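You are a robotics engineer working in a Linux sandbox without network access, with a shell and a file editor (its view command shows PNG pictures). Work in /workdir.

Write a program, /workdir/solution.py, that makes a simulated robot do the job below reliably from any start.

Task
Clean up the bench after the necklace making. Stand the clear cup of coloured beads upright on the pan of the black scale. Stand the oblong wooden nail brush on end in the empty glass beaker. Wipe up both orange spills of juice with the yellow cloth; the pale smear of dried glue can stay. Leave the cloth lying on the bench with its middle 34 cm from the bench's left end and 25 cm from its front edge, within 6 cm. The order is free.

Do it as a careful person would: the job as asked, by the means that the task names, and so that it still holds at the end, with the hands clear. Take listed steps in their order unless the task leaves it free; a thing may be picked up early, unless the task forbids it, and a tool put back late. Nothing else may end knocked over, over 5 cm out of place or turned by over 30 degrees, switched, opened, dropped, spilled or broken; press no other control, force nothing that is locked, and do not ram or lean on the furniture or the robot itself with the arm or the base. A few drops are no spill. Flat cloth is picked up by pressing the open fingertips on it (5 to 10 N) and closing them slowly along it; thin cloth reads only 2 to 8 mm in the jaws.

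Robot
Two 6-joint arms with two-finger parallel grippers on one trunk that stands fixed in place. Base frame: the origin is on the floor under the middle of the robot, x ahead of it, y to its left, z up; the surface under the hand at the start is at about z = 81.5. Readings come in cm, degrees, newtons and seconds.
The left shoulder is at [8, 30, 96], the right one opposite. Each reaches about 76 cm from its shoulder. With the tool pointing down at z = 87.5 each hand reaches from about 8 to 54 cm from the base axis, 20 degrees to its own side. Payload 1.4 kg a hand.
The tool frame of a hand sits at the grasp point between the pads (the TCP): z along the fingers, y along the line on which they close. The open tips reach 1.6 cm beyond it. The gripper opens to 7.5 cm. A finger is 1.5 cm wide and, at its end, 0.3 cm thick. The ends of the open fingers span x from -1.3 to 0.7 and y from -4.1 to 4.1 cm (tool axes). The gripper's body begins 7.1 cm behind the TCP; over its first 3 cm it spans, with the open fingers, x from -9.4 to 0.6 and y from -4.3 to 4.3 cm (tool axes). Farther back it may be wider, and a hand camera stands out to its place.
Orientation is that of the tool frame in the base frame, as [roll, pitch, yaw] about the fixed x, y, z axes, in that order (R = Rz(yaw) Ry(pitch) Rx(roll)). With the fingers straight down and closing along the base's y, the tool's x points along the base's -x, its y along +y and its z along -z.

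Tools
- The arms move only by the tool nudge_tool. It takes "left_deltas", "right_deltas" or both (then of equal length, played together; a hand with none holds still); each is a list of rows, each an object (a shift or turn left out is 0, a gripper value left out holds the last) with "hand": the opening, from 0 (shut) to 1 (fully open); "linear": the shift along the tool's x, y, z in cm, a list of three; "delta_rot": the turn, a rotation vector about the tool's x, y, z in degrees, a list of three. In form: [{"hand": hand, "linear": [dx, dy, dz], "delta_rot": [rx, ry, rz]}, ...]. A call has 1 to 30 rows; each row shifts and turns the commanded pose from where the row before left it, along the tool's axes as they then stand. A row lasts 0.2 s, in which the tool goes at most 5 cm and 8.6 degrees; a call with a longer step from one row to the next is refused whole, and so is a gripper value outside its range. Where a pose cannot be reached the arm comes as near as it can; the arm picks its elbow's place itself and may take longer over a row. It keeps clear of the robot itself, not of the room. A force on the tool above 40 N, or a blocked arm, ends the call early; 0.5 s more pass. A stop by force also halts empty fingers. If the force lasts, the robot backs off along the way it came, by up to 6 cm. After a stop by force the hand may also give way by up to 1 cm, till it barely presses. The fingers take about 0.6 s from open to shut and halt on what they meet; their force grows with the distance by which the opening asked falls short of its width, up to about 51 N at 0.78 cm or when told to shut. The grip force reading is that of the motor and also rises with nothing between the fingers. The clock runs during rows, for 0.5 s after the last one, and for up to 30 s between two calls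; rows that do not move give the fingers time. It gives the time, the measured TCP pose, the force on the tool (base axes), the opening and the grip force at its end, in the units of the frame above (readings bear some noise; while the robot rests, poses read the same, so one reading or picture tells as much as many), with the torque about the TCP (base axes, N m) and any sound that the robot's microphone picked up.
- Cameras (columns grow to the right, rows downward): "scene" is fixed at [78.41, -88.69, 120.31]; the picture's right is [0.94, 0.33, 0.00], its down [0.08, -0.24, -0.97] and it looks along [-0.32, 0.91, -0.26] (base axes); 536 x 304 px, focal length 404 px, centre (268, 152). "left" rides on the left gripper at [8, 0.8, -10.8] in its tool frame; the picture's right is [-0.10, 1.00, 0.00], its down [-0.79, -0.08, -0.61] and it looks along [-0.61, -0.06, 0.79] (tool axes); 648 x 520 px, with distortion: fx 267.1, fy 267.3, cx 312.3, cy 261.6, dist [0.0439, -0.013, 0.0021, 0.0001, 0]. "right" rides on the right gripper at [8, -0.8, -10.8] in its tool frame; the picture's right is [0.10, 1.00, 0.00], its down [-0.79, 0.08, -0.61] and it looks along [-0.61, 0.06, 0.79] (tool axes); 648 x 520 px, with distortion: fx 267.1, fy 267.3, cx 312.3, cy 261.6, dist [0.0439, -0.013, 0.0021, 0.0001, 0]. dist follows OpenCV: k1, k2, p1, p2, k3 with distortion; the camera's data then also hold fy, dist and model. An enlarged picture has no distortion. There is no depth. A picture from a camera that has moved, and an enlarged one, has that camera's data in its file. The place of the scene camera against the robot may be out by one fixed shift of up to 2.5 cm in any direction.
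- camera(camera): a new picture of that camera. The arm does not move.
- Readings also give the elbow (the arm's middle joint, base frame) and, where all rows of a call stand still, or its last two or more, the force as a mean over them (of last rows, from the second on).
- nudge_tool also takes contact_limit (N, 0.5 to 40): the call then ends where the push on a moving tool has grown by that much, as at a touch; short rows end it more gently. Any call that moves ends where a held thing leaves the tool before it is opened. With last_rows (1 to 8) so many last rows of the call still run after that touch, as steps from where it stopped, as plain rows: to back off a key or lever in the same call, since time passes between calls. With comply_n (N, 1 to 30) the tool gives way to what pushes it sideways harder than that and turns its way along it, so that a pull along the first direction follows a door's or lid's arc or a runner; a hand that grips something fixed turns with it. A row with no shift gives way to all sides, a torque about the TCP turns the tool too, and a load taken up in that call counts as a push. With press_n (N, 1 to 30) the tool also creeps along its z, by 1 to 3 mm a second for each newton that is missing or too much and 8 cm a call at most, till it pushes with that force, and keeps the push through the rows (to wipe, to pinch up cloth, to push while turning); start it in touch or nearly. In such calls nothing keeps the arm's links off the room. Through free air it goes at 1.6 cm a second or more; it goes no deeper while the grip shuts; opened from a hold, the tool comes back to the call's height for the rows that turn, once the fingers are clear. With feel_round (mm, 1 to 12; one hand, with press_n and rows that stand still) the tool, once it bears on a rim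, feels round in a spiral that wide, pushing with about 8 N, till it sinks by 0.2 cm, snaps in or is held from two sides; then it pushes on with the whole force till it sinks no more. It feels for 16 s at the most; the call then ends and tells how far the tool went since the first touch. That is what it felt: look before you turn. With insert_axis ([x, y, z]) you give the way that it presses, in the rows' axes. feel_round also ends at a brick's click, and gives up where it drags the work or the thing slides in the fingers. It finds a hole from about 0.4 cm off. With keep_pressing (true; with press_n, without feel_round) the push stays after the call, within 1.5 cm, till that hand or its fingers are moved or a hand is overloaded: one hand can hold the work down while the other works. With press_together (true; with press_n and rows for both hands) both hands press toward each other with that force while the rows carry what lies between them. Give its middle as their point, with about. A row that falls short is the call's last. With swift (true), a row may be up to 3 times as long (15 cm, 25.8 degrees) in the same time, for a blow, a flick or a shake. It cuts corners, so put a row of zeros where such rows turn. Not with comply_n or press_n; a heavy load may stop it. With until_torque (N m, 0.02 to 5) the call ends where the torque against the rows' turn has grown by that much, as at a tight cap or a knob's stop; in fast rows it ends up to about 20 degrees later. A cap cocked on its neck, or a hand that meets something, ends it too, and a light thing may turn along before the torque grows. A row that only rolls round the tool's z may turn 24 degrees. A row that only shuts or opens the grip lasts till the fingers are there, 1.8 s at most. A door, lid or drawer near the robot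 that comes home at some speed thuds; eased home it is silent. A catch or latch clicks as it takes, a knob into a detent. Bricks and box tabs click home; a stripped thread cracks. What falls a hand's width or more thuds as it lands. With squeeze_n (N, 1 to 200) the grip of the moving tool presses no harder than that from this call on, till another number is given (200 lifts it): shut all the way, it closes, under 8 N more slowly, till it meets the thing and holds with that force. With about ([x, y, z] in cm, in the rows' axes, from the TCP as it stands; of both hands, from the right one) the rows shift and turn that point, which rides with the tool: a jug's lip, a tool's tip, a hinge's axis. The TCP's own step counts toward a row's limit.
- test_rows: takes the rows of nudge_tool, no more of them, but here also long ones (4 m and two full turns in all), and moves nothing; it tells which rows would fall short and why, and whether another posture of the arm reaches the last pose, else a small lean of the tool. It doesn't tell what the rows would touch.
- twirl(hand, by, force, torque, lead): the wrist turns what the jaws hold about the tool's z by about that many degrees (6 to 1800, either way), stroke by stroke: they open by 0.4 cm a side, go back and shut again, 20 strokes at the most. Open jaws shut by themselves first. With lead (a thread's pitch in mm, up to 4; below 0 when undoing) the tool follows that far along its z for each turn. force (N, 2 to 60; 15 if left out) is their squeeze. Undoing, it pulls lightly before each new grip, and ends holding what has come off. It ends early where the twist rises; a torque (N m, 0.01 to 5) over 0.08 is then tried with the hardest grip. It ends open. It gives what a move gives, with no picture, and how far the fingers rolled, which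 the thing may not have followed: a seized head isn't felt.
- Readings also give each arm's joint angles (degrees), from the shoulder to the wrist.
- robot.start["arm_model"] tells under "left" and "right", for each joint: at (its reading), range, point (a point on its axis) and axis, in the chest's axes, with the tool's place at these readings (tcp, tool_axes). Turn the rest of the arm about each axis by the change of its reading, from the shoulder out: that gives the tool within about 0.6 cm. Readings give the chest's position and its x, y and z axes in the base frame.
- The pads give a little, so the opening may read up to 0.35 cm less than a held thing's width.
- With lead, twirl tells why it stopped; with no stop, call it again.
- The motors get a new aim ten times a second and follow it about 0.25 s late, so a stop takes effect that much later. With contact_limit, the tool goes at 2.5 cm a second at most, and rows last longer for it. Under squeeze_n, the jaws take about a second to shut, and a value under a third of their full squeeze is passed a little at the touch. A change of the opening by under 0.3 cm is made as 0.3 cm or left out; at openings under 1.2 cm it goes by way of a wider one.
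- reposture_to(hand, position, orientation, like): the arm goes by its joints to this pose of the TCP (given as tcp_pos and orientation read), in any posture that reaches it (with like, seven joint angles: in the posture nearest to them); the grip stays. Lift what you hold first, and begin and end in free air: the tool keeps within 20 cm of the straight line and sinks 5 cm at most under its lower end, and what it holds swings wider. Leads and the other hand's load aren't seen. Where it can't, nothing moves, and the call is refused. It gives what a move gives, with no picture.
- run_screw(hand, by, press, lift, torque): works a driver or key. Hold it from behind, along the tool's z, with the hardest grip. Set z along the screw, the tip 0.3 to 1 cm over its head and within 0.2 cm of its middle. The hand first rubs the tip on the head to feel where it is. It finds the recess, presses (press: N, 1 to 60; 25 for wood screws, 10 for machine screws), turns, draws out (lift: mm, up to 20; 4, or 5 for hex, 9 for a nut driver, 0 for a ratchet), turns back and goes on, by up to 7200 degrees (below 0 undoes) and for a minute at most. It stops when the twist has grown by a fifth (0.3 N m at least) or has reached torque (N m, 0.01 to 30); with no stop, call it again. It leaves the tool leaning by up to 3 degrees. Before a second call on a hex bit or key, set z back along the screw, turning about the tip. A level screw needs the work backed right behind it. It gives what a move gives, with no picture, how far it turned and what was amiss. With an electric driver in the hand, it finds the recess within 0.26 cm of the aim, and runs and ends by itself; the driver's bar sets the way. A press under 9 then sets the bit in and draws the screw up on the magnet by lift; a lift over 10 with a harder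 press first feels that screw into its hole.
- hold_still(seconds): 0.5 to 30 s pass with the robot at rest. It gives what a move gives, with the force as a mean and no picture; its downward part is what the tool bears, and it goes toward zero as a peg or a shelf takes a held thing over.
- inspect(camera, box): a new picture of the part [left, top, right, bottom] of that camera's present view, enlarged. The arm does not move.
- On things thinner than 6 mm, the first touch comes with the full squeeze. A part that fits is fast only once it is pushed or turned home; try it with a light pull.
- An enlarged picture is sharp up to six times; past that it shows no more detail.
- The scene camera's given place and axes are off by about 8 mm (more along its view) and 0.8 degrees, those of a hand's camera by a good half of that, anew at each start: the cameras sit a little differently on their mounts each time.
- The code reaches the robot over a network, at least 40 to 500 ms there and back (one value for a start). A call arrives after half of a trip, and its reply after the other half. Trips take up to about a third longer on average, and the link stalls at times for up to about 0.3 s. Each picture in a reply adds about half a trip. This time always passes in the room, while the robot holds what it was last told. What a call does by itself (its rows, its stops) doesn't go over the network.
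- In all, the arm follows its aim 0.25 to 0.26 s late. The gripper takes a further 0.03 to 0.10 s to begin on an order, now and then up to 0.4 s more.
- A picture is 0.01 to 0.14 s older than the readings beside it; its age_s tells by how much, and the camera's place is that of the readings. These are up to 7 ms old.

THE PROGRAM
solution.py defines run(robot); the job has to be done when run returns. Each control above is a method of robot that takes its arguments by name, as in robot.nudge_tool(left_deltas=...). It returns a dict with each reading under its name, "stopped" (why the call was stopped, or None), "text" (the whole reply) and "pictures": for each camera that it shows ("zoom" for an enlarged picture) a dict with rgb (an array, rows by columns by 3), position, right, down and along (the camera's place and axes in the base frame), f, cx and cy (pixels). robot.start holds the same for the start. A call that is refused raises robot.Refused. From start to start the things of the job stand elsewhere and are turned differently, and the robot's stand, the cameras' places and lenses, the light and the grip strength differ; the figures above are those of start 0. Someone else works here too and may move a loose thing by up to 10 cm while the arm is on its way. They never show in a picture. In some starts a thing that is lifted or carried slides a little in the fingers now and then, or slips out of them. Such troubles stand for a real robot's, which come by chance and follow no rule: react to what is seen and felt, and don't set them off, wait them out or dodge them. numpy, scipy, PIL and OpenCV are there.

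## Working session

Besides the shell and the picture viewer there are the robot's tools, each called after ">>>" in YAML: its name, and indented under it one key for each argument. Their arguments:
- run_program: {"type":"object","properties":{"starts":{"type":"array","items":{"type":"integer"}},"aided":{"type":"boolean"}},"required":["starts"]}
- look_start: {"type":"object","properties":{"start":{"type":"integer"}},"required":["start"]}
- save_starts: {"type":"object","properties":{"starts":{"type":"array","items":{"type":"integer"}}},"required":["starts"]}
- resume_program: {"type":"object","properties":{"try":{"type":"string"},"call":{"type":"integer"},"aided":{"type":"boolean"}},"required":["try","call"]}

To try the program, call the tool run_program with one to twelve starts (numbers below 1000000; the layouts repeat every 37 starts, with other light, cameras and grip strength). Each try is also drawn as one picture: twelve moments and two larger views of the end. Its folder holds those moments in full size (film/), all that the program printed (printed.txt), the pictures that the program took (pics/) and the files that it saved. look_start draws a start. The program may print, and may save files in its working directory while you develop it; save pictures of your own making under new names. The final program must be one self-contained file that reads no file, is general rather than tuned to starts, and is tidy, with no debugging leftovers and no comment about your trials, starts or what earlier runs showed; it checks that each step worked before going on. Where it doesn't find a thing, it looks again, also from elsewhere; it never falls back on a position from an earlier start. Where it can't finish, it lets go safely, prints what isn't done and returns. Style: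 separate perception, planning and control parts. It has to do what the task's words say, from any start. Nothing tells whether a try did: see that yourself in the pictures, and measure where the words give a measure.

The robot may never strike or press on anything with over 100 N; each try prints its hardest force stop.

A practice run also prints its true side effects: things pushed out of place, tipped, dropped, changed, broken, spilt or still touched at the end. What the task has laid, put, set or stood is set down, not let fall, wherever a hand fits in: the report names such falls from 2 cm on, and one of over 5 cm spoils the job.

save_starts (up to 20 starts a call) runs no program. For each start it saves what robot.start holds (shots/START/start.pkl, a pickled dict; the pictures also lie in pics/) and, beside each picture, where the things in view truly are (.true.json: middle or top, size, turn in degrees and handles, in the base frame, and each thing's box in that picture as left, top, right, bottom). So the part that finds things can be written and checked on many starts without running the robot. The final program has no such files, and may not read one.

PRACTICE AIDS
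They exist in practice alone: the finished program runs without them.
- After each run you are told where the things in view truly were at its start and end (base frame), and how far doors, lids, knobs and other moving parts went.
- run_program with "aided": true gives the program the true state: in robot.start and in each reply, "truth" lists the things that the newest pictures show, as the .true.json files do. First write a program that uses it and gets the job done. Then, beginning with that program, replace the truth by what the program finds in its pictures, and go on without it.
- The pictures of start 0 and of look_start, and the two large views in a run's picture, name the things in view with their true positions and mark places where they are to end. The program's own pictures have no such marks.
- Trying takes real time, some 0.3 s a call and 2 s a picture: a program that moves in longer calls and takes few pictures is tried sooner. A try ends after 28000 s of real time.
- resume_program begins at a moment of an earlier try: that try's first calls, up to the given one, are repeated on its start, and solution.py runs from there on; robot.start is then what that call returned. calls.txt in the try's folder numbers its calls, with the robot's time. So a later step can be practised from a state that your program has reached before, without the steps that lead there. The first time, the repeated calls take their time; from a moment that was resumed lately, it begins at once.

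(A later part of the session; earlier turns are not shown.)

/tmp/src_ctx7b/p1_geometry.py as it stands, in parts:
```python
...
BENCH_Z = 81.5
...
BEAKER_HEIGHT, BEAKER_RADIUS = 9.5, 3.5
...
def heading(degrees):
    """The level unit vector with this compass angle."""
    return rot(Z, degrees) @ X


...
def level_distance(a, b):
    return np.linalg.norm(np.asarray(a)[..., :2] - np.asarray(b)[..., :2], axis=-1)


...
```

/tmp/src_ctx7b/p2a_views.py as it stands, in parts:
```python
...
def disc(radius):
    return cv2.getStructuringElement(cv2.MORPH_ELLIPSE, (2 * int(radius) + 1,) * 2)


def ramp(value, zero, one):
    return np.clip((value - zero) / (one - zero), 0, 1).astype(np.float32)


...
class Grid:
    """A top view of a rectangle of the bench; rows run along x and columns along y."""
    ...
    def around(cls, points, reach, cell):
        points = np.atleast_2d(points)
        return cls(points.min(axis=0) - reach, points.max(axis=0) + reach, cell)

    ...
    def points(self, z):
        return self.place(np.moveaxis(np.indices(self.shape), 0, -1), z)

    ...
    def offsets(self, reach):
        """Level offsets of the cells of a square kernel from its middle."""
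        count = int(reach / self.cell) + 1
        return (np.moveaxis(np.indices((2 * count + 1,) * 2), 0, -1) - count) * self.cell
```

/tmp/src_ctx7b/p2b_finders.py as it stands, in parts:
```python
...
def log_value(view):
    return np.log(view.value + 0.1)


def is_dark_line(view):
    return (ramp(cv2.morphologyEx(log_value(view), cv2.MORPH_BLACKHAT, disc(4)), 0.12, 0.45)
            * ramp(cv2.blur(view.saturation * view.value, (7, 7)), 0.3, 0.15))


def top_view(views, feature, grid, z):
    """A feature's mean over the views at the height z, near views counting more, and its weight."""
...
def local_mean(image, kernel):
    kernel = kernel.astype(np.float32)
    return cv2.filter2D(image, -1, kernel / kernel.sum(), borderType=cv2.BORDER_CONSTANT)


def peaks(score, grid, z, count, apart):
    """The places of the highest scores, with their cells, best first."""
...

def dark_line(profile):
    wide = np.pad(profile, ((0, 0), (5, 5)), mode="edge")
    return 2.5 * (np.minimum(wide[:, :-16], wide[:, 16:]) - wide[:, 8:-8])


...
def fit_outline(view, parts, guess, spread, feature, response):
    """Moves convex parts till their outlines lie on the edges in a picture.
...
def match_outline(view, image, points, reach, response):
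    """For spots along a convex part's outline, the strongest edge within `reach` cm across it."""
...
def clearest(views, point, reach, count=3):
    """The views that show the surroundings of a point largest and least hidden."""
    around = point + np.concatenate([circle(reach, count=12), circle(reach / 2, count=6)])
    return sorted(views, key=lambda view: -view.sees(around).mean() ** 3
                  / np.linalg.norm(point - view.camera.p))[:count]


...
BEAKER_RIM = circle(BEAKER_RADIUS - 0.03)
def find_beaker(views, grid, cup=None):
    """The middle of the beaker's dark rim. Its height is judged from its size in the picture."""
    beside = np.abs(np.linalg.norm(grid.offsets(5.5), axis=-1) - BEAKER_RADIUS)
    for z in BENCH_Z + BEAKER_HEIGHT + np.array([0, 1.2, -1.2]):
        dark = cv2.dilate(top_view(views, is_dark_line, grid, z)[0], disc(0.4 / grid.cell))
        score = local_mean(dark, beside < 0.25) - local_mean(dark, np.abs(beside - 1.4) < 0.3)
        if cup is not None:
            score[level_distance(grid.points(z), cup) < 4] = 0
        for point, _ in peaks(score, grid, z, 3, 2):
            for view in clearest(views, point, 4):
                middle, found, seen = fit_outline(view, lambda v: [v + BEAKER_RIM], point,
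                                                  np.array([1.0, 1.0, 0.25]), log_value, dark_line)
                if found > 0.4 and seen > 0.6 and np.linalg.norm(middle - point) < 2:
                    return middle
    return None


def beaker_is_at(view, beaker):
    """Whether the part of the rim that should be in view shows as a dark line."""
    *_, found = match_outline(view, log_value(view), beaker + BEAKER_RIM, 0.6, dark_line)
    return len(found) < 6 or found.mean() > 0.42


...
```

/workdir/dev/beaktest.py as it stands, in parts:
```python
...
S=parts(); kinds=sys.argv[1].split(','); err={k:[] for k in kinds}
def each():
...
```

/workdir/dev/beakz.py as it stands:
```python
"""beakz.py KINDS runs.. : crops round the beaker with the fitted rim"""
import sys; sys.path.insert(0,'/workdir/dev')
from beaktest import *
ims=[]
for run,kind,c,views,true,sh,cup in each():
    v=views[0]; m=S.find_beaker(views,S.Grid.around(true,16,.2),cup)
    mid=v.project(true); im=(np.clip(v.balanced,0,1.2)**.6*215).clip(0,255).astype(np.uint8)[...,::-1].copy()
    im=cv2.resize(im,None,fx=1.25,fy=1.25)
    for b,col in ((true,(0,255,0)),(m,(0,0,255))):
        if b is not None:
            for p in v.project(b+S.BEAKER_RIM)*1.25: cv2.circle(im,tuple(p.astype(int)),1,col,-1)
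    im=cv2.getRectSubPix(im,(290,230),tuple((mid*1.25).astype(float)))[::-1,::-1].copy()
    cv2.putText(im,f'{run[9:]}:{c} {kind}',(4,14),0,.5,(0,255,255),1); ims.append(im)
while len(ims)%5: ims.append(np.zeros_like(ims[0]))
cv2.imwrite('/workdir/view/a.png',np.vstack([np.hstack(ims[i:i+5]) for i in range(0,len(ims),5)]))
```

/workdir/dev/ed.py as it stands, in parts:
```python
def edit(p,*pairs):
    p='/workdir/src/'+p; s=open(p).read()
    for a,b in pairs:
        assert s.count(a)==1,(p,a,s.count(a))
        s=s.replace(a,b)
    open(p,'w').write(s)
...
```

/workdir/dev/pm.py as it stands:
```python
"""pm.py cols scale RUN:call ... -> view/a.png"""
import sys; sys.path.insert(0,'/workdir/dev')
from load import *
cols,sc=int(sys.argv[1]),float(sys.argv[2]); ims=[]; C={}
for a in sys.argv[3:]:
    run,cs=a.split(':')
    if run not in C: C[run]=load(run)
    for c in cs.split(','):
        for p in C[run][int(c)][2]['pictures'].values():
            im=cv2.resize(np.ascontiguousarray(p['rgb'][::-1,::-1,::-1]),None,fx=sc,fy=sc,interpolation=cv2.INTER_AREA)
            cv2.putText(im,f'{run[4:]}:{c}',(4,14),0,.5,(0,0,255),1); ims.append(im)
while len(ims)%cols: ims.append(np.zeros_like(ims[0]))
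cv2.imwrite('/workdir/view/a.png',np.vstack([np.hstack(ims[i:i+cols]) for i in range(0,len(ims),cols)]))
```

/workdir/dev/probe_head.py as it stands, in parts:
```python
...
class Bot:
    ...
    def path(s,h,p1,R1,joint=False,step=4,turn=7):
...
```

View /workdir/view/a.png

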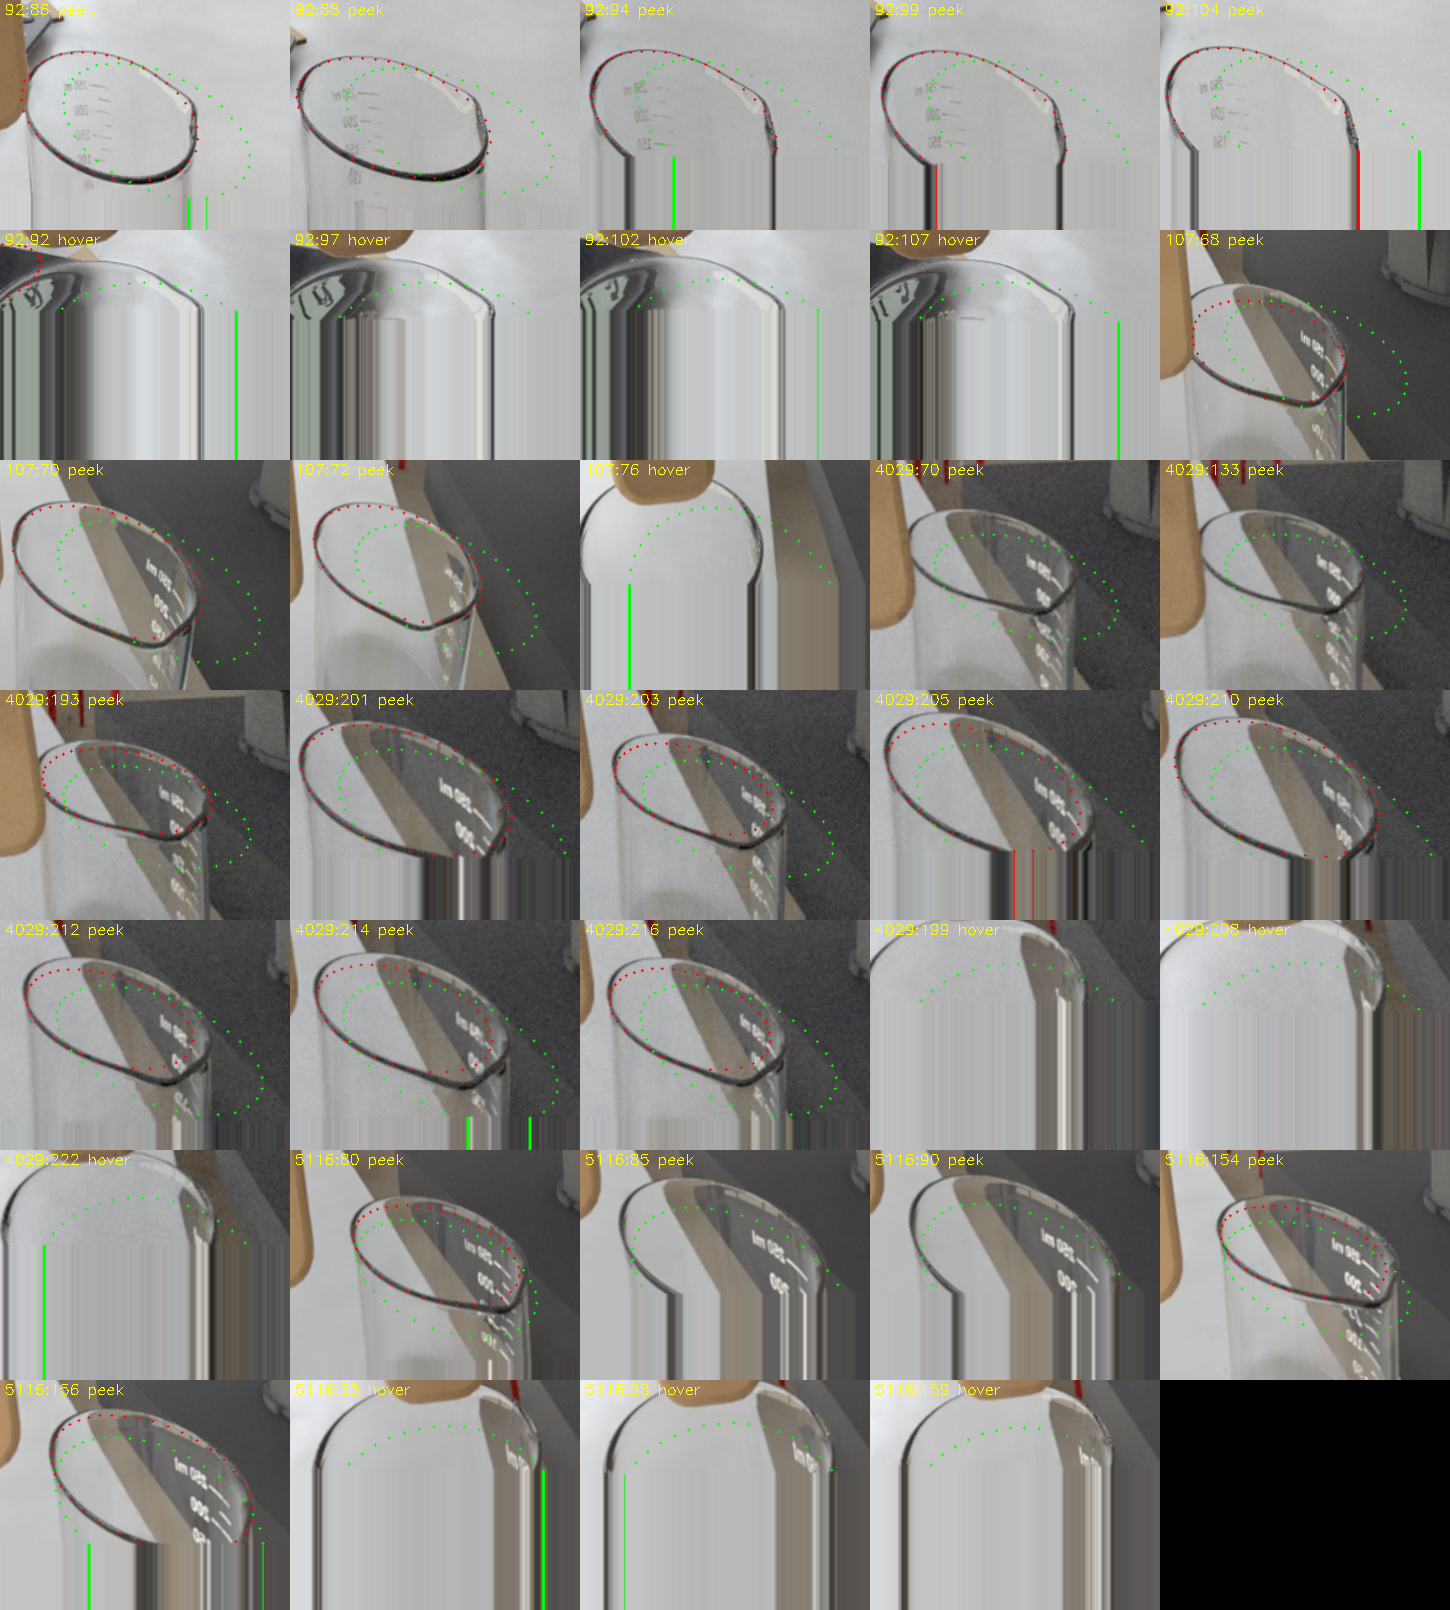

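```bash
cd /workdir && cp -r src /tmp/src_ctx8a && cat dev/ed.py && grep -n "dark_line" src/*.py && python3 - <<'E'
import sys; sys.path.insert(0,'dev')
from ed import edit
edit('p2b_finders.py',
('''def is_dark_line(view):
    return (ramp(cv2.morphologyEx(log_value(view), cv2.MORPH_BLACKHAT, disc(4)), 0.12, 0.45)
            * ramp(cv2.blur(view.saturation * view.value, (7, 7)), 0.3, 0.15))
''','''DARK = np.log(0.55)   # a `log_value` below this is much darker than the bench


def is_glass_edge(view):
    """A thin colourless line: darker than what is behind it, or lighter where that is dark."""
    image = log_value(view)
    closed, opened = (cv2.morphologyEx(image, kind, disc(4)) for kind in (cv2.MORPH_CLOSE, cv2.MORPH_OPEN))
    return (ramp(np.maximum(closed - image, (image - opened) * (opened < DARK)), 0.12, 0.45)
            * ramp(cv2.blur(view.saturation * view.value, (7, 7)), 0.3, 0.15))
'''),
('''def dark_line(profile):
    wide = np.pad(profile, ((0, 0), (5, 5)), mode="edge")
    return 2.5 * (np.minimum(wide[:, :-16], wide[:, 16:]) - wide[:, 8:-8])
''','''def glass_edge(profile):
    wide = np.pad(profile, ((0, 0), (5, 5)), mode="edge")
    line, (darker, lighter) = wide[:, 8:-8], np.sort([wide[:, :-16], wide[:, 16:]], axis=0)
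    return 2.5 * np.maximum(darker - line, (line - lighter) * (darker < DARK))
'''),
('''    """The middle of the beaker's dark rim. Its height is judged from its size in the picture."""
    beside = np.abs(np.linalg.norm(grid.offsets(5.5), axis=-1) - BEAKER_RADIUS)
    for z in BENCH_Z + BEAKER_HEIGHT + np.array([0, 1.2, -1.2]):
        dark = cv2.dilate(top_view(views, is_dark_line, grid, z)[0], disc(0.4 / grid.cell))
        score = local_mean(dark, beside < 0.25) - local_mean(dark, np.abs(beside - 1.4) < 0.3)
        if cup is not None:
            score[level_distance(grid.points(z), cup) < 4] = 0
        for point, _ in peaks(score, grid, z, 3, 2):
            for view in clearest(views, point, 4):
                middle, found, seen = fit_outline(view, lambda v: [v + BEAKER_RIM], point,
                                                  np.array([1.0, 1.0, 0.25]), log_value, dark_line)
                if found > 0.4 and seen > 0.6 and np.linalg.norm(middle - point) < 2:
                    return middle
    return None
''','''    """The middle of the beaker's rim. Its height is judged from its size in the picture."""
    beside = np.abs(np.linalg.norm(grid.offsets(5.5), axis=-1) - BEAKER_RADIUS)
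    rims = []
    for z in BENCH_Z + BEAKER_HEIGHT + np.array([0, 1.2, -1.2]):
        edges = cv2.dilate(top_view(views, is_glass_edge, grid, z)[0], disc(0.4 / grid.cell))
        score = local_mean(edges, beside < 0.25) - local_mean(edges, np.abs(beside - 1.4) < 0.3)
        if cup is not None:
            score[level_distance(grid.points(z), cup) < 4] = 0
        rims += [fit_rim(clearest(views, point, 4), point) for point, _ in peaks(score, grid, z, 3, 2)]
    share, middle = max(rims, key=lambda rim: rim[0])
    find_beaker.rims = rims
    return middle if share > 0.4 else None


def fit_rim(views, guess):
    """How well a rim near the guess shows in these views on average, and its middle in the best."""
    fits = [fit_outline(view, lambda v: [v + BEAKER_RIM], guess, np.array([1.0, 1.0, 0.25]),
                        log_value, glass_edge) for view in views]
    shares = [found * min(seen / 0.75, 1) * (np.linalg.norm(middle - guess) < 2)
              for middle, found, seen in fits]
    return np.mean(shares), fits[np.argmax(shares)][0]
'''),
('''    """Whether the part of the rim that should be in view shows as a dark line."""
    *_, found = match_outline(view, log_value(view), beaker + BEAKER_RIM, 0.6, dark_line)''',
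'''    """Whether the part of the rim that should be in view shows there."""
    *_, found = match_outline(view, log_value(view), beaker + BEAKER_RIM, 0.6, glass_edge)'''))
E
sed -i "s/cv2.putText(im,f'{run\[9:\]}:{c} {kind}'/cv2.putText(im,f'{run[9:]}:{c} {kind} {max(r[0] for r in S.find_beaker.rims):.2f} {(m-true).round(1) if m is not None else m}'/; s/for b,col in ((true,(0,255,0)),(m,(0,0,255)))/for b,col in ((m,(0,0,255)),)/; s/,(4,14),0,.5,(0,255,255),1)/,(4,14),0,.42,(0,255,255),1)/" dev/beakz.py; python3 dev/beakz.py peek 4029 5116 t92 t107
```

```text
def edit(p,*pairs):
    p='/workdir/src/'+p; s=open(p).read()
    for a,b in pairs:
        assert s.count(a)==1,(p,a,s.count(a))
        s=s.replace(a,b)
    open(p,'w').write(s)
def between(p,a,b,new):
    """replace from the start of a up to (not including) b; b=None: to the end"""
    p='/workdir/src/'+p; s=open(p).read(); assert s.count(a)==1,(a,s.count(a)); i=s.index(a); j=len(s) if b is None else s.index(b,i+1)
    open(p,'w').write(s[:i]+new+s[j:])
src/p2b_finders.py:55:def is_dark_line(view):
src/p2b_finders.py:120:def dark_line(profile):
src/p2b_finders.py:276:        dark = cv2.dilate(top_view(views, is_dark_line, grid, z)[0], disc(0.4 / grid.cell))
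src/p2b_finders.py:283:                                                  np.array([1.0, 1.0, 0.25]), log_value, dark_line)
src/p2b_finders.py:291:    *_, found = match_outline(view, log_value(view), beaker + BEAKER_RIM, 0.6, dark_line)
```

View /workdir/view/a.png

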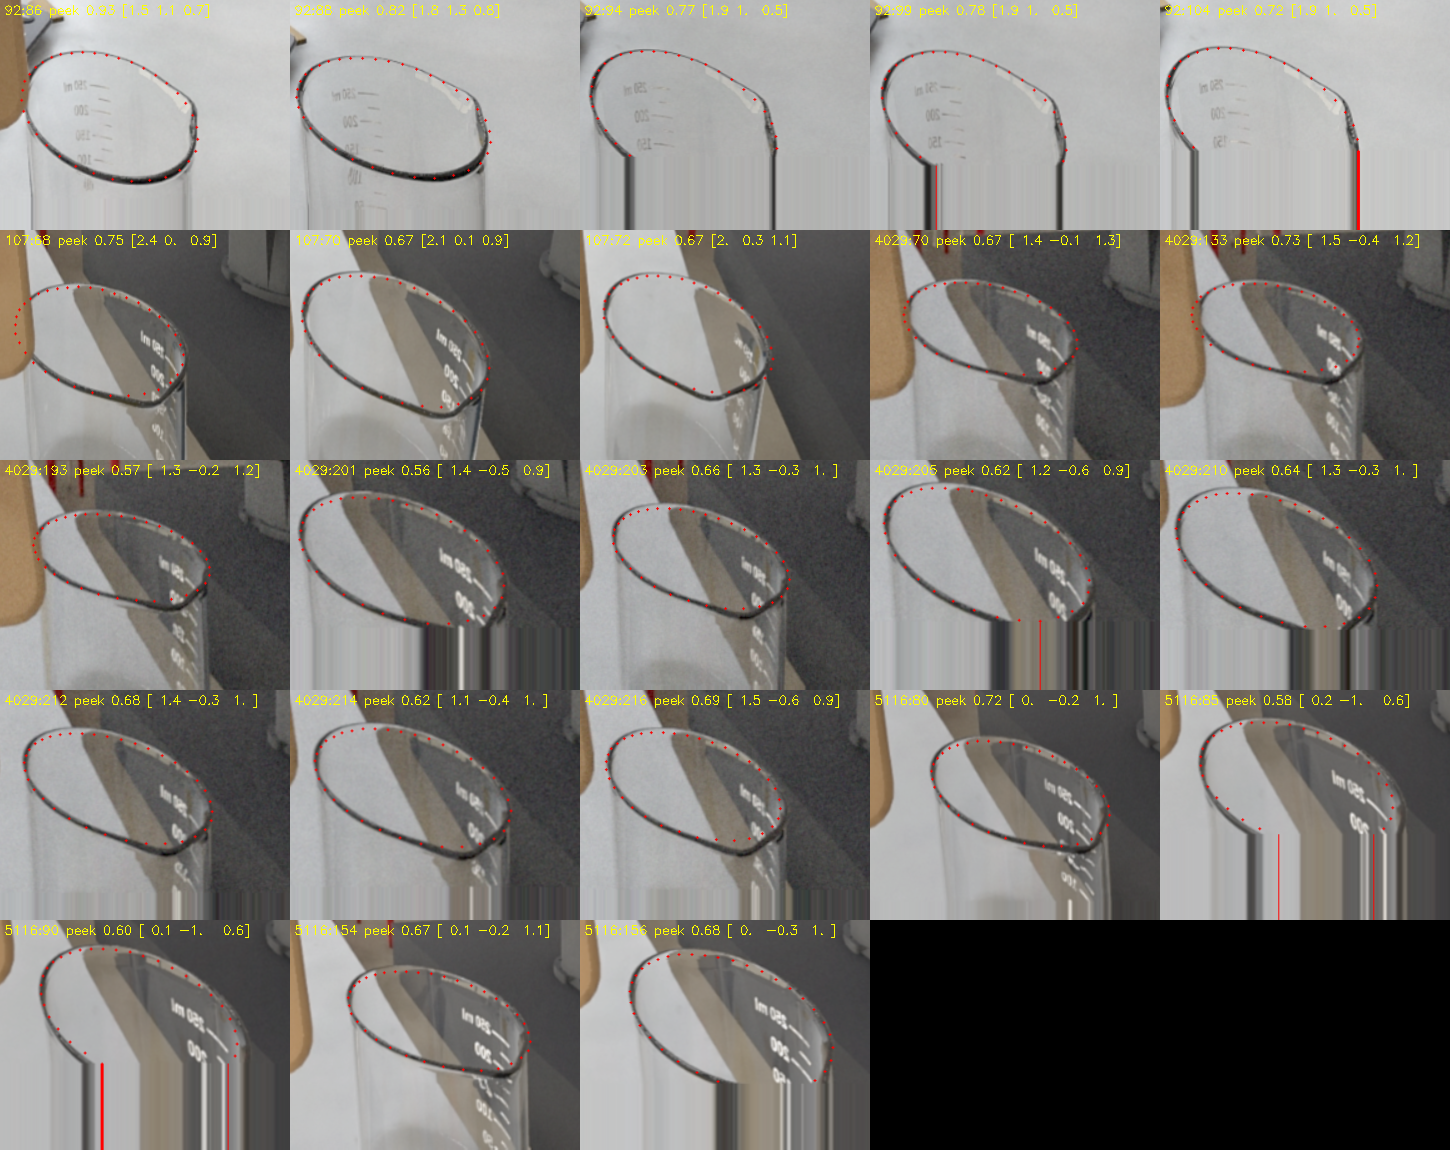

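```bash
cd /workdir && cat > dev/beakm.py <<'E'
"""beakm.py KINDS [runs]: best true and best false candidate of the beaker finder"""
import sys,time; sys.path.insert(0,'/workdir/dev')
from beaktest import *
rows=[]
for run,kind,c,views,true,sh,cup in each():
    grid=S.Grid((19+sh[0],-62),(82,41+sh[1]),.3) if len(views)>1 else S.Grid.around(true,16,.2)
    t=time.time(); m=S.find_beaker(views,grid,cup); t=time.time()-t
    R=S.find_beaker.rims; good=max([(s,tuple((p-true).round(1))) for s,p in R if np.linalg.norm((p-true)[:2])<3.2],default=(0,None)); bad=max([(s,tuple(p.round())) for s,p in R if np.linalg.norm((p-true)[:2])>=3.2],default=(0,None))
    rows.append((good[0],bad[0],np.linalg.norm(good[1][:2]) if good[1] else 9,t))
    if good[0]<.58 or bad[0]>.33 or kind!='peek' and rows[-1][2]>1.2: print(run,kind,c,'true %.2f'%good[0],np.array(good[1]),'false %.2f'%bad[0],np.array(bad[1]),flush=True)
print(kinds,len(rows),'percentiles 0,10,50,90,100 of true, false, error, time\n',np.percentile(rows,[0,10,50,90,100],axis=0).T)
E
(python3 dev/beakm.py peek > /tmp/m1.txt 2>&1; python3 dev/beakm.py last > /tmp/m3.txt 2>&1) & python3 dev/beakm.py first > /tmp/m2.txt 2>&1; wait; cat /tmp/m1.txt /tmp/m2.txt /tmp/m3.txt
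```

```text
022_start78 peek 68 true 0.79 [-0.1 -0.5  0.7] false 0.38 [ 22. -17.  90.]
022_start79 peek 163 true 0.90 [ 0.2 -0.   0.9] false 0.35 [ 45. -10.  93.]
022_start80 peek 66 true 0.87 [1.3 0.2 0.9] false 0.48 [ 45. -16.  92.]
022_start83 peek 68 true 0.88 [ 0.3 -0.3  0.8] false 0.38 [ 24. -21.  90.]
023_start85 peek 79 true 0.82 [-0.8 -0.1  1.8] false 0.33 [ 46. -15.  91.]
023_start87 peek 72 true 0.73 [0.5 0.1 1.4] false 0.47 [ 45. -17.  92.]
023_start91 peek 81 true 0.73 [-0.5 -0.2  1.2] false 0.35 [ 46. -16.  92.]
025_start100 peek 74 true 0.93 [0.5 0.2 1.3] false 0.33 [ 45. -14.  92.]
025_start102 peek 67 true 0.82 [1.  0.8 1.2] false 0.35 [ 48. -17.  91.]
025_start103 peek 80 true 0.81 [0.4 0.1 0.4] false 0.34 [ 45. -13.  93.]
025_start98 peek 81 true 0.84 [0.5 0.7 1. ] false 0.36 [ 47. -22.  90.]
026_start101 peek 76 true 0.77 [-0.4  0.1  1. ] false 0.44 [ 44. -13.  92.]
026_start108 peek 70 true 0.80 [-0.2 -0.2  1.3] false 0.37 [ 47. -20.  90.]
026_start84 peek 88 true 0.67 [ 0.4 -0.5  1.1] false 0.34 [ 23. -25.  90.]
028_start2003 peek 68 true 0.89 [ 0.1 -0.2  1. ] false 0.37 [ 47. -13.  90.]
028_start2011 peek 69 true 0.86 [0.9 0.5 1.4] false 0.44 [ 46. -18.  92.]
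028_start3113 peek 67 true 0.87 [0.7 0.5 1. ] false 0.35 [45. -9. 92.]
028_start3128 peek 72 true 0.81 [1.1 0.7 0.9] false 0.50 [ 44. -19.  92.]
028_start3135 peek 80 true 0.75 [-0.1  0.3  0.9] false 0.39 [ 44. -12.  92.]
029_start4023 peek 75 true 0.78 [-0.1  0.4  0.8] false 0.37 [ 44. -12.  92.]
029_start4029 peek 70 true 0.67 [ 1.4 -0.1  1.3] false 0.43 [ 24. -24.  90.]
029_start4029 peek 133 true 0.73 [ 1.5 -0.4  1.2] false 0.43 [ 24. -24.  90.]
029_start4029 peek 193 true 0.57 [ 1.3 -0.2  1.2] false 0.40 [ 24. -24.  90.]
029_start4029 peek 201 true 0.56 [ 1.4 -0.5  0.9] false 0.35 [ 24. -24.  90.]
029_start4029 peek 203 true 0.66 [ 1.3 -0.3  1. ] false 0.40 [ 25. -23.  90.]
029_start4029 peek 205 true 0.62 [ 1.2 -0.6  0.9] false 0.37 [ 24. -23.  90.]
029_start4029 peek 210 true 0.64 [ 1.3 -0.3  1. ] false 0.39 [ 25. -23.  90.]
029_start4029 peek 212 true 0.68 [ 1.4 -0.3  1. ] false 0.38 [ 25. -23.  90.]
029_start4029 peek 214 true 0.62 [ 1.1 -0.4  1. ] false 0.39 [ 24. -23.  90.]
029_start4029 peek 216 true 0.69 [ 1.5 -0.6  0.9] false 0.40 [ 25. -23.  90.]
029_start5105 peek 70 true 0.84 [0.4 0.3 0.4] false 0.37 [ 45. -24.  91.]
029_start5116 peek 80 true 0.72 [ 0.  -0.2  1. ] false 0.37 [ 23. -25.  90.]
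029_start5116 peek 85 true 0.58 [ 0.2 -1.   0.6] false 0.38 [ 23. -25.  90.]
029_start5116 peek 154 true 0.67 [ 0.1 -0.2  1.1] false 0.33 [ 23. -25.  90.]
029_start5116 peek 156 true 0.68 [ 0.  -0.3  1. ] false 0.35 [ 22. -25.  90.]
029_start5124 peek 170 true 0.00 None false 0.00 [ 23. -34.  92.]
029_start5139 peek 66 true 0.71 [ 1.5 -0.2  1.2] false 0.41 [ 24. -24.  90.]
['peek'] 81 percentiles 0,10,50,90,100 of true, false, error, time
 [[0.   0.63 0.8  0.9  0.97]
 [0.   0.12 0.32 0.4  0.5 ]
 [0.1  0.3  0.73 1.86 9.  ]
 [0.08 0.2  0.29 0.35 0.4 ]]
022_start76 first 35 true 0.93 [ 0.2 -0.2 -0.4] false 0.42 [ 66. -50.  91.]
022_start77 first 35 true 0.92 [ 0.1  0.2 -0.3] false 0.39 [ 69. -51.  90.]
022_start78 first 35 true 0.90 [ 0.2  0.5 -0.3] false 0.38 [ 79. -58.  93.]
022_start79 first 35 true 0.91 [ 0.2 -0.1  0.1] false 0.38 [59. 25. 89.]
022_start80 first 35 true 0.94 [ 0.2 -0.1 -0.1] false 0.43 [ 62. -47.  90.]
022_start81 first 35 true 0.94 [ 0.1 -0.5 -0.3] false 0.43 [ 61. -47.  92.]
022_start82 first 35 true 0.93 [ 0.  -0.2 -0.1] false 0.45 [ 63. -46.  90.]
022_start83 first 35 true 0.95 [ 0.1 -0.5  0. ] false 0.43 [ 61. -45.  91.]
023_start85 first 35 true 0.96 [-0.  -0.4 -0.2] false 0.43 [ 68. -54.  91.]
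023_start87 first 35 true 0.92 [ 0.2  0.2 -0.3] false 0.42 [ 62. -46.  90.]
023_start88 first 35 true 0.97 [ 0.4  1.1 -0.2] false 0.33 [ 63. -49.  91.]
023_start90 first 35 true 0.88 [ 0.3 -0.3  0. ] false 0.39 [ 60. -44.  91.]
023_start91 first 35 true 0.94 [-0.3  0.3 -0.2] false 0.38 [ 61. -46.  91.]
023_start92 first 35 true 0.90 [ 0.3 -0.2 -0.3] false 0.40 [ 65. -52.  90.]
023_start93 first 35 true 0.93 [-0.   0.1 -0.4] false 0.39 [ 69. -54.  91.]
023_start94 first 35 true 0.91 [ 1.   1.2 -0.3] false 0.42 [ 69. -49.  90.]
023_start95 first 35 true 0.95 [ 0.1  0.1 -0.3] false 0.34 [ 63. -51.  91.]
025_start100 first 35 true 0.93 [-0.   0.2 -0.3] false 0.42 [ 61. -47.  90.]
025_start102 first 35 true 0.89 [ 0.1  0.4 -0.2] false 0.41 [ 62. -46.  90.]
025_start103 first 35 true 0.94 [ 0.5  0.  -0.3] false 0.44 [ 78. -58.  92.]
025_start104 first 35 true 0.90 [0.1 0.  0.1] false 0.61 [ 78. -59.  92.]
025_start105 first 35 true 0.94 [-0.1  0.2 -0.4] false 0.36 [ 62. -45.  90.]
025_start107 first 35 true 0.91 [ 0.3 -0.1 -0.4] false 0.39 [ 62. -46.  90.]
025_start96 first 35 true 0.90 [ 0.3 -0.2 -0.4] false 0.40 [ 62. -46.  90.]
025_start97 first 35 true 0.87 [ 0.1  0.1 -0.4] false 0.36 [62. 47. 89.]
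025_start99 first 35 true 0.96 [-0.  -0.2 -0.1] false 0.55 [ 78. -59.  92.]
026_start101 first 35 true 0.97 [ 0.  -0.5  0.3] false 0.46 [ 62. -48.  90.]
026_start108 first 35 true 0.94 [-0.   0.2 -0.1] false 0.43 [ 62. -45.  90.]
026_start134 first 35 true 0.79 [ 0.4 -0.1  0.6] false 0.56 [63. 47. 89.]
026_start74 first 35 true 0.95 [-0.2  0.3 -0.3] false 0.42 [ 62. -46.  90.]
026_start75 first 35 true 0.92 [ 0.3 -0.  -0.2] false 0.45 [ 81. -35.  91.]
026_start84 first 35 true 0.86 [ 0.1  0.2 -0.2] false 0.39 [ 69. -55.  90.]
026_start89 first 35 true 0.87 [ 0.7  0.8 -0.3] false 0.36 [ 63. -49.  91.]
028_start2003 first 35 true 0.90 [0.1 0.1 0.1] false 0.47 [ 62. -46.  90.]
028_start2011 first 35 true 0.92 [ 0.3  0.4 -0.2] false 0.45 [ 65. -52.  92.]
028_start2019 first 35 true 0.95 [ 0.3 -0.9 -0.3] false 0.37 [ 61. -50.  92.]
028_start2024 first 35 true 0.93 [-0.3  0.5 -0.2] false 0.43 [ 62. -46.  90.]
028_start3100 first 35 true 0.93 [ 0.6  0.  -0.2] false 0.40 [ 62. -47.  90.]
028_start3113 first 35 true 0.91 [-0.1 -0.4  0.4] false 0.50 [ 62. -45.  90.]
028_start3122 first 35 true 0.97 [0.4 1.2 0. ] false 0.36 [ 70. -56.  90.]
028_start3128 first 35 true 0.91 [ 0.9  1.1 -0.2] false 0.43 [ 69. -49.  90.]
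028_start3135 first 35 true 0.96 [ 0.  -0.4  0.2] false 0.45 [ 62. -46.  90.]
029_start4001 first 35 true 0.90 [-0.3  0.1  0.3] false 0.47 [ 62. -46.  90.]
029_start4008 first 35 true 0.96 [-0.  -0.3 -0.1] false 0.34 [ 61. -47.  92.]
029_start4012 first 35 true 0.92 [ 0.7  0.4 -0.2] false 0.41 [ 79. -58.  92.]
029_start4023 first 35 true 0.98 [ 0.1 -0.4  0.1] false 0.44 [ 61. -47.  90.]
029_start4029 first 35 true 0.91 [ 0.1 -0.2 -0.2] false 0.42 [ 62. -46.  90.]
029_start5105 first 35 true 0.94 [ 0.5  0.4 -0.4] false 0.37 [ 72. -55.  90.]
029_start5111 first 35 true 0.96 [ 0.3  0.6 -0.2] false 0.51 [ 78. -59.  92.]
029_start5116 first 35 true 0.88 [ 0.3 -0.2 -0.3] false 0.35 [ 68. -55.  90.]
029_start5124 first 35 true 0.86 [ 0.7 -0.1 -0.5] false 0.38 [ 66. -53.  90.]
029_start5131 first 35 true 0.95 [-0.   0.1 -0. ] false 0.42 [ 62. -47.  90.]
029_start5139 first 35 true 0.91 [ 0.1 -0.1 -0.2] false 0.45 [ 62. -46.  90.]
['first'] 61 percentiles 0,10,50,90,100 of true, false, error, time
 [[0.79 0.88 0.93 0.96 0.98]
 [0.19 0.32 0.41 0.47 0.61]
 [0.1  0.14 0.36 0.81 1.56]
 [1.03 1.31 1.75 2.02 2.13]]
022_start76 last 324 true 0.89 [ 0.2 -0.3 -0.4] false 0.38 [ 67. -55.  92.]
022_start79 last 239 true 0.91 [ 0.1 -0.2  0.3] false 0.40 [ 61. -46.  92.]
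022_start80 last 146 true 0.96 [ 0.4 -0.1 -0.3] false 0.43 [59. 27. 89.]
023_start85 last 234 true 0.94 [ 0.5 -0.3 -0.6] false 0.38 [ 60. -49.  93.]
023_start86 last 204 true 0.94 [-0.1 -0.2 -0. ] false 0.45 [ 72. -49.  90.]
023_start90 last 225 true 0.84 [ 0.7 -0.1 -0.1] false 0.41 [ 69. -48.  91.]
023_start93 last 172 true 0.95 [ 0.  -0.1 -0. ] false 0.40 [ 56. -49.  90.]
023_start94 last 196 true 0.89 [ 1.   1.2 -0.3] false 0.38 [ 62. -51.  92.]
023_start95 last 224 true 0.86 [ 0.1  0.  -0.3] false 0.37 [ 61. -56.  90.]
025_start100 last 176 true 0.92 [-0.   0.3 -0.2] false 0.37 [ 64. -48.  90.]
025_start102 last 169 true 0.91 [ 0.4  0.5 -0.2] false 0.34 [ 70. -55.  90.]
025_start104 last 210 true 0.94 [0.2 0.2 0.1] false 0.40 [59. 27. 89.]
025_start105 last 209 true 0.95 [ 0.   0.3 -0.4] false 0.38 [ 68. -46.  90.]
025_start97 last 218 true 0.92 [ 0.1  0.  -0.2] false 0.37 [62. 50. 89.]
025_start98 last 184 true 0.93 [ 0.1  0.  -0.2] false 0.54 [ 70. -53.  91.]
026_start110 last 176 true 0.85 [ 0.1  0.8 -0.1] false 0.43 [ 70. -55.  91.]
026_start134 last 178 true 0.96 [-0.2 -0.2 -0.2] false 0.47 [ 54. -45.  90.]
026_start74 last 201 true 0.93 [-0.1  0.3 -0.1] false 0.43 [ 61. -48.  92.]
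026_start75 last 178 true 0.92 [ 0.3 -0.1 -0.3] false 0.52 [ 78. -34.  92.]
026_start84 last 204 true 0.91 [ 0.2  0.3 -0.4] false 0.46 [ 57. -53.  90.]
026_start89 last 188 true 0.93 [ 0.5  0.8 -0.5] false 0.35 [ 57. -49.  90.]
028_start2019 last 210 true 0.92 [ 0.3 -0.8 -0.5] false 0.36 [ 56. -50.  90.]
028_start2036 last 160 true 0.93 [ 0.5 -0.2 -0.3] false 0.37 [ 58. -24.  92.]
028_start3107 last 177 true 0.86 [ 0.4  0.3 -0.4] false 0.35 [ 68. -55.  90.]
028_start3122 last 213 true 0.92 [0.4 1.  0. ] false 0.40 [ 56. -48.  90.]
028_start3128 last 153 true 0.85 [ 0.8  1.1 -0.2] false 0.30 [58. 21. 90.]
029_start4008 last 180 true 0.94 [-0.1 -0.4  0. ] false 0.41 [59. 26. 89.]
029_start4029 last 294 true 0.91 [ 0.3 -0.2 -0.2] false 0.42 [ 50. -63.  91.]
029_start5105 last 196 true 0.90 [ 0.6  0.6 -0.4] false 0.44 [ 56. -52.  90.]
029_start5116 last 256 true 0.86 [ 0.3 -0.1 -0.3] false 0.57 [ 69. -59.  91.]
029_start5124 last 740 true 0.88 [ 0.7 -0.1 -0.5] false 0.42 [ 65. -48.  92.]
['last'] 60 percentiles 0,10,50,90,100 of true, false, error, time
 [[0.83 0.86 0.92 0.96 0.97]
 [0.19 0.24 0.33 0.44 0.57]
 [0.1  0.22 0.41 0.85 1.56]
 [1.02 1.2  1.76 1.93 2.16]]
```

```bash
cd /workdir && python3 - <<'E'
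import sys; sys.path.insert(0,'dev')
from ed import edit
edit('p2b_finders.py',("return middle if share > 0.4 else None","return middle if share > 0.5 else None"))
E
cat > dev/beakh.py <<'E'
"""beakh.py: the hover check at the peek's place and at displaced ones"""
import sys,time; sys.argv[1:1]=['peek,hover']; sys.path.insert(0,'/workdir/dev')
from beaktest import *
P={}; rows=[]
for run,kind,c,views,true,sh,cup in each():
    if kind=='peek': P[run,c]=S.find_beaker(views,S.Grid.around(true,16,.2),cup); continue
    m=P[max(k for k in P if k[0]==run and k[1]<c)]; v=views[0]; im=S.log_value(v)
    if m is None: continue
    def share(b):
        f=S.match_outline(v,im,b+S.BEAKER_RIM,.6,S.glass_edge)[-1]; return (f.mean() if len(f)>=6 else np.nan),len(f)
    s,n=share(m); off=np.array([share(m+r*S.heading(a))[0] for r in (2.5,4,7,10) for a in range(0,360,30)])
    rows.append((s,np.mean(off>.42),np.mean(off>.5),np.mean(np.isnan(off))))
    if not s>.6 or rows[-1][1]>.15: print(run,c,'share %.2f of %d'%(s,n),np.array(rows[-1][1:]),flush=True)
print(len(rows),np.nanpercentile(rows,[0,10,50,90,100],axis=0).T,np.nanmean(rows,axis=0))
E
python3 dev/beakh.py
```

```text
022_start79 167 share 1.00 of 25 [0.25 0.15 0.27]
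022_start82 96 share 0.38 of 25 [0.06 0.02 0.21]
023_start92 92 share 0.89 of 23 [0.19 0.15 0.38]
023_start92 97 share 0.88 of 20 [0.17 0.1  0.35]
023_start92 102 share 0.96 of 20 [0.19 0.12 0.38]
023_start92 107 share 0.83 of 20 [0.19 0.1  0.35]
025_start98 84 share 0.81 of 29 [0.19 0.12 0.23]
026_start106 90 share 1.00 of 24 [0.19 0.06 0.21]
026_start110 75 share 0.62 of 35 [0.19 0.15 0.23]
028_start2003 73 share 0.94 of 33 [0.19 0.12 0.19]
028_start3113 72 share 0.97 of 31 [0.21 0.1  0.23]
029_start4001 71 share 1.00 of 29 [0.21 0.17 0.25]
029_start4012 73 share 0.67 of 30 [0.17 0.1  0.33]
029_start5105 73 share 0.81 of 35 [0.19 0.17 0.17]
029_start5111 76 share 1.00 of 25 [0.23 0.17 0.25]
66 [[0.38 0.7  0.93 1.   1.  ]
 [0.   0.   0.03 0.19 0.25]
 [0.   0.   0.02 0.12 0.17]
 [0.12 0.17 0.23 0.32 0.46]] [0.89 0.07 0.04 0.23]
```

```bash
cd /workdir && grep -n "beaker\|rim" runs/022_start82/out.txt | head; python3 dev/pm.py 2 1 022_start82:$(grep -o "^\[[0-9]* [0-9]*s\] beaker .* 1$" runs/022_start82/out.txt | tail -1 | sed 's/\[\([0-9]*\).*/\1/'),96
```

```text
6:[36 48s] beaker [ 30.87 -19.87  90.76] 16
7:[36 48s] survey: in beaker False brush (array([42.35, 31.71, 83.2 ]), array([0.95, 0.32, 0.  ]), array([0., 0., 1.])) stamp [53.2 30.1 81.5] card [31.96 27.07 81.5 ]
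23:[85 150s] beaker [ 30.81 -20.18  91.75] 1
25:[91 157s] rim share 1.0 True
27:[93 160s] beaker [ 31.13 -19.75  91.91] 1
29:[96 164s] rim share 0.4307111 True
40:[168 302s] beaker [ 30.86 -19.91  90.87] 16
41:[168 302s] survey: in beaker True brush None stamp [53.4 30.  81.5] card [31.96 27.07 81.5 ]
```

View /workdir/view/a.png

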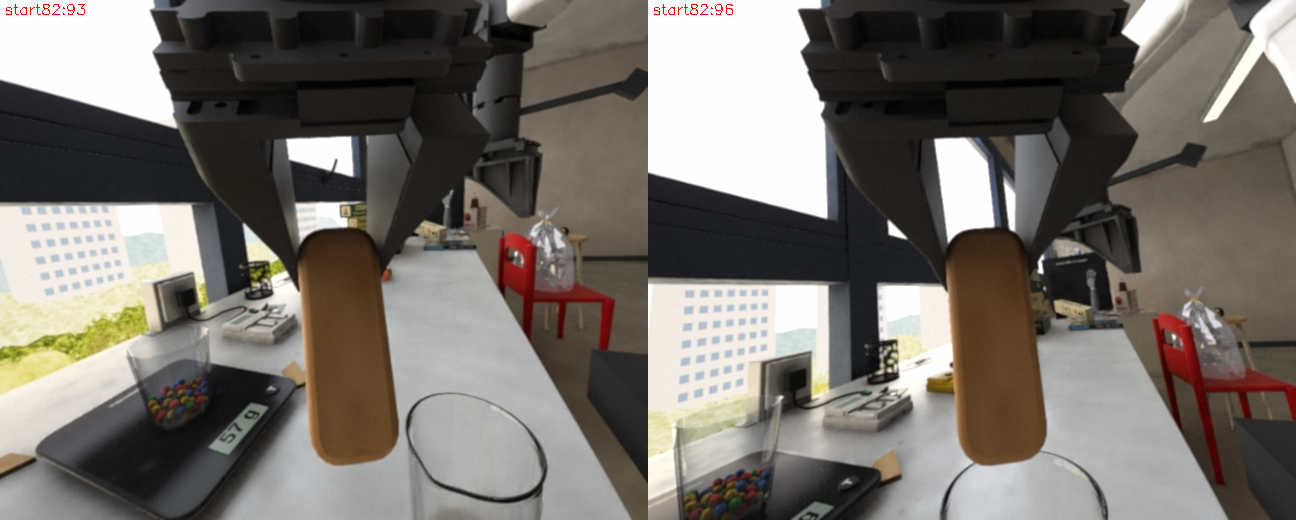

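```bash
cd /workdir && sed -i 's/S.BEAKER_RIM,.6,S.glass_edge/S.BEAKER_RIM,float(os.environ.get("R",.6)),S.glass_edge/; s/np.mean(off>.42),np.mean(off>.5)/np.mean(off>.5),np.mean(off>.6)/; s/if not s>.6 or rows\[-1\]\[1\]>.15/if not s>.75/' dev/beakh.py && (R=0.75 python3 dev/beakh.py > /tmp/m1.txt & R=0.9 python3 dev/beakh.py > /tmp/m2.txt; wait; cat /tmp/m1.txt /tmp/m2.txt)
```

```text
023_start90 128 share nan of 5 [0.08 0.06 0.48]
026_start110 75 share 0.67 of 29 [0.19 0.1  0.27]
029_start4012 73 share 0.70 of 29 [0.17 0.1  0.35]
66 [[0.67 0.85 0.97 1.   1.  ]
 [0.   0.   0.02 0.19 0.25]
 [0.   0.   0.02 0.1  0.19]
 [0.12 0.17 0.23 0.35 0.48]] [0.94 0.06 0.03 0.25]
023_start90 128 share nan of 3 [0.08 0.08 0.5 ]
029_start4012 73 share 0.71 of 23 [0.17 0.17 0.38]
66 [[0.71 0.88 1.   1.   1.  ]
 [0.   0.01 0.04 0.23 0.29]
 [0.   0.   0.02 0.16 0.21]
 [0.12 0.18 0.25 0.38 0.5 ]] [0.96 0.09 0.05 0.27]
```

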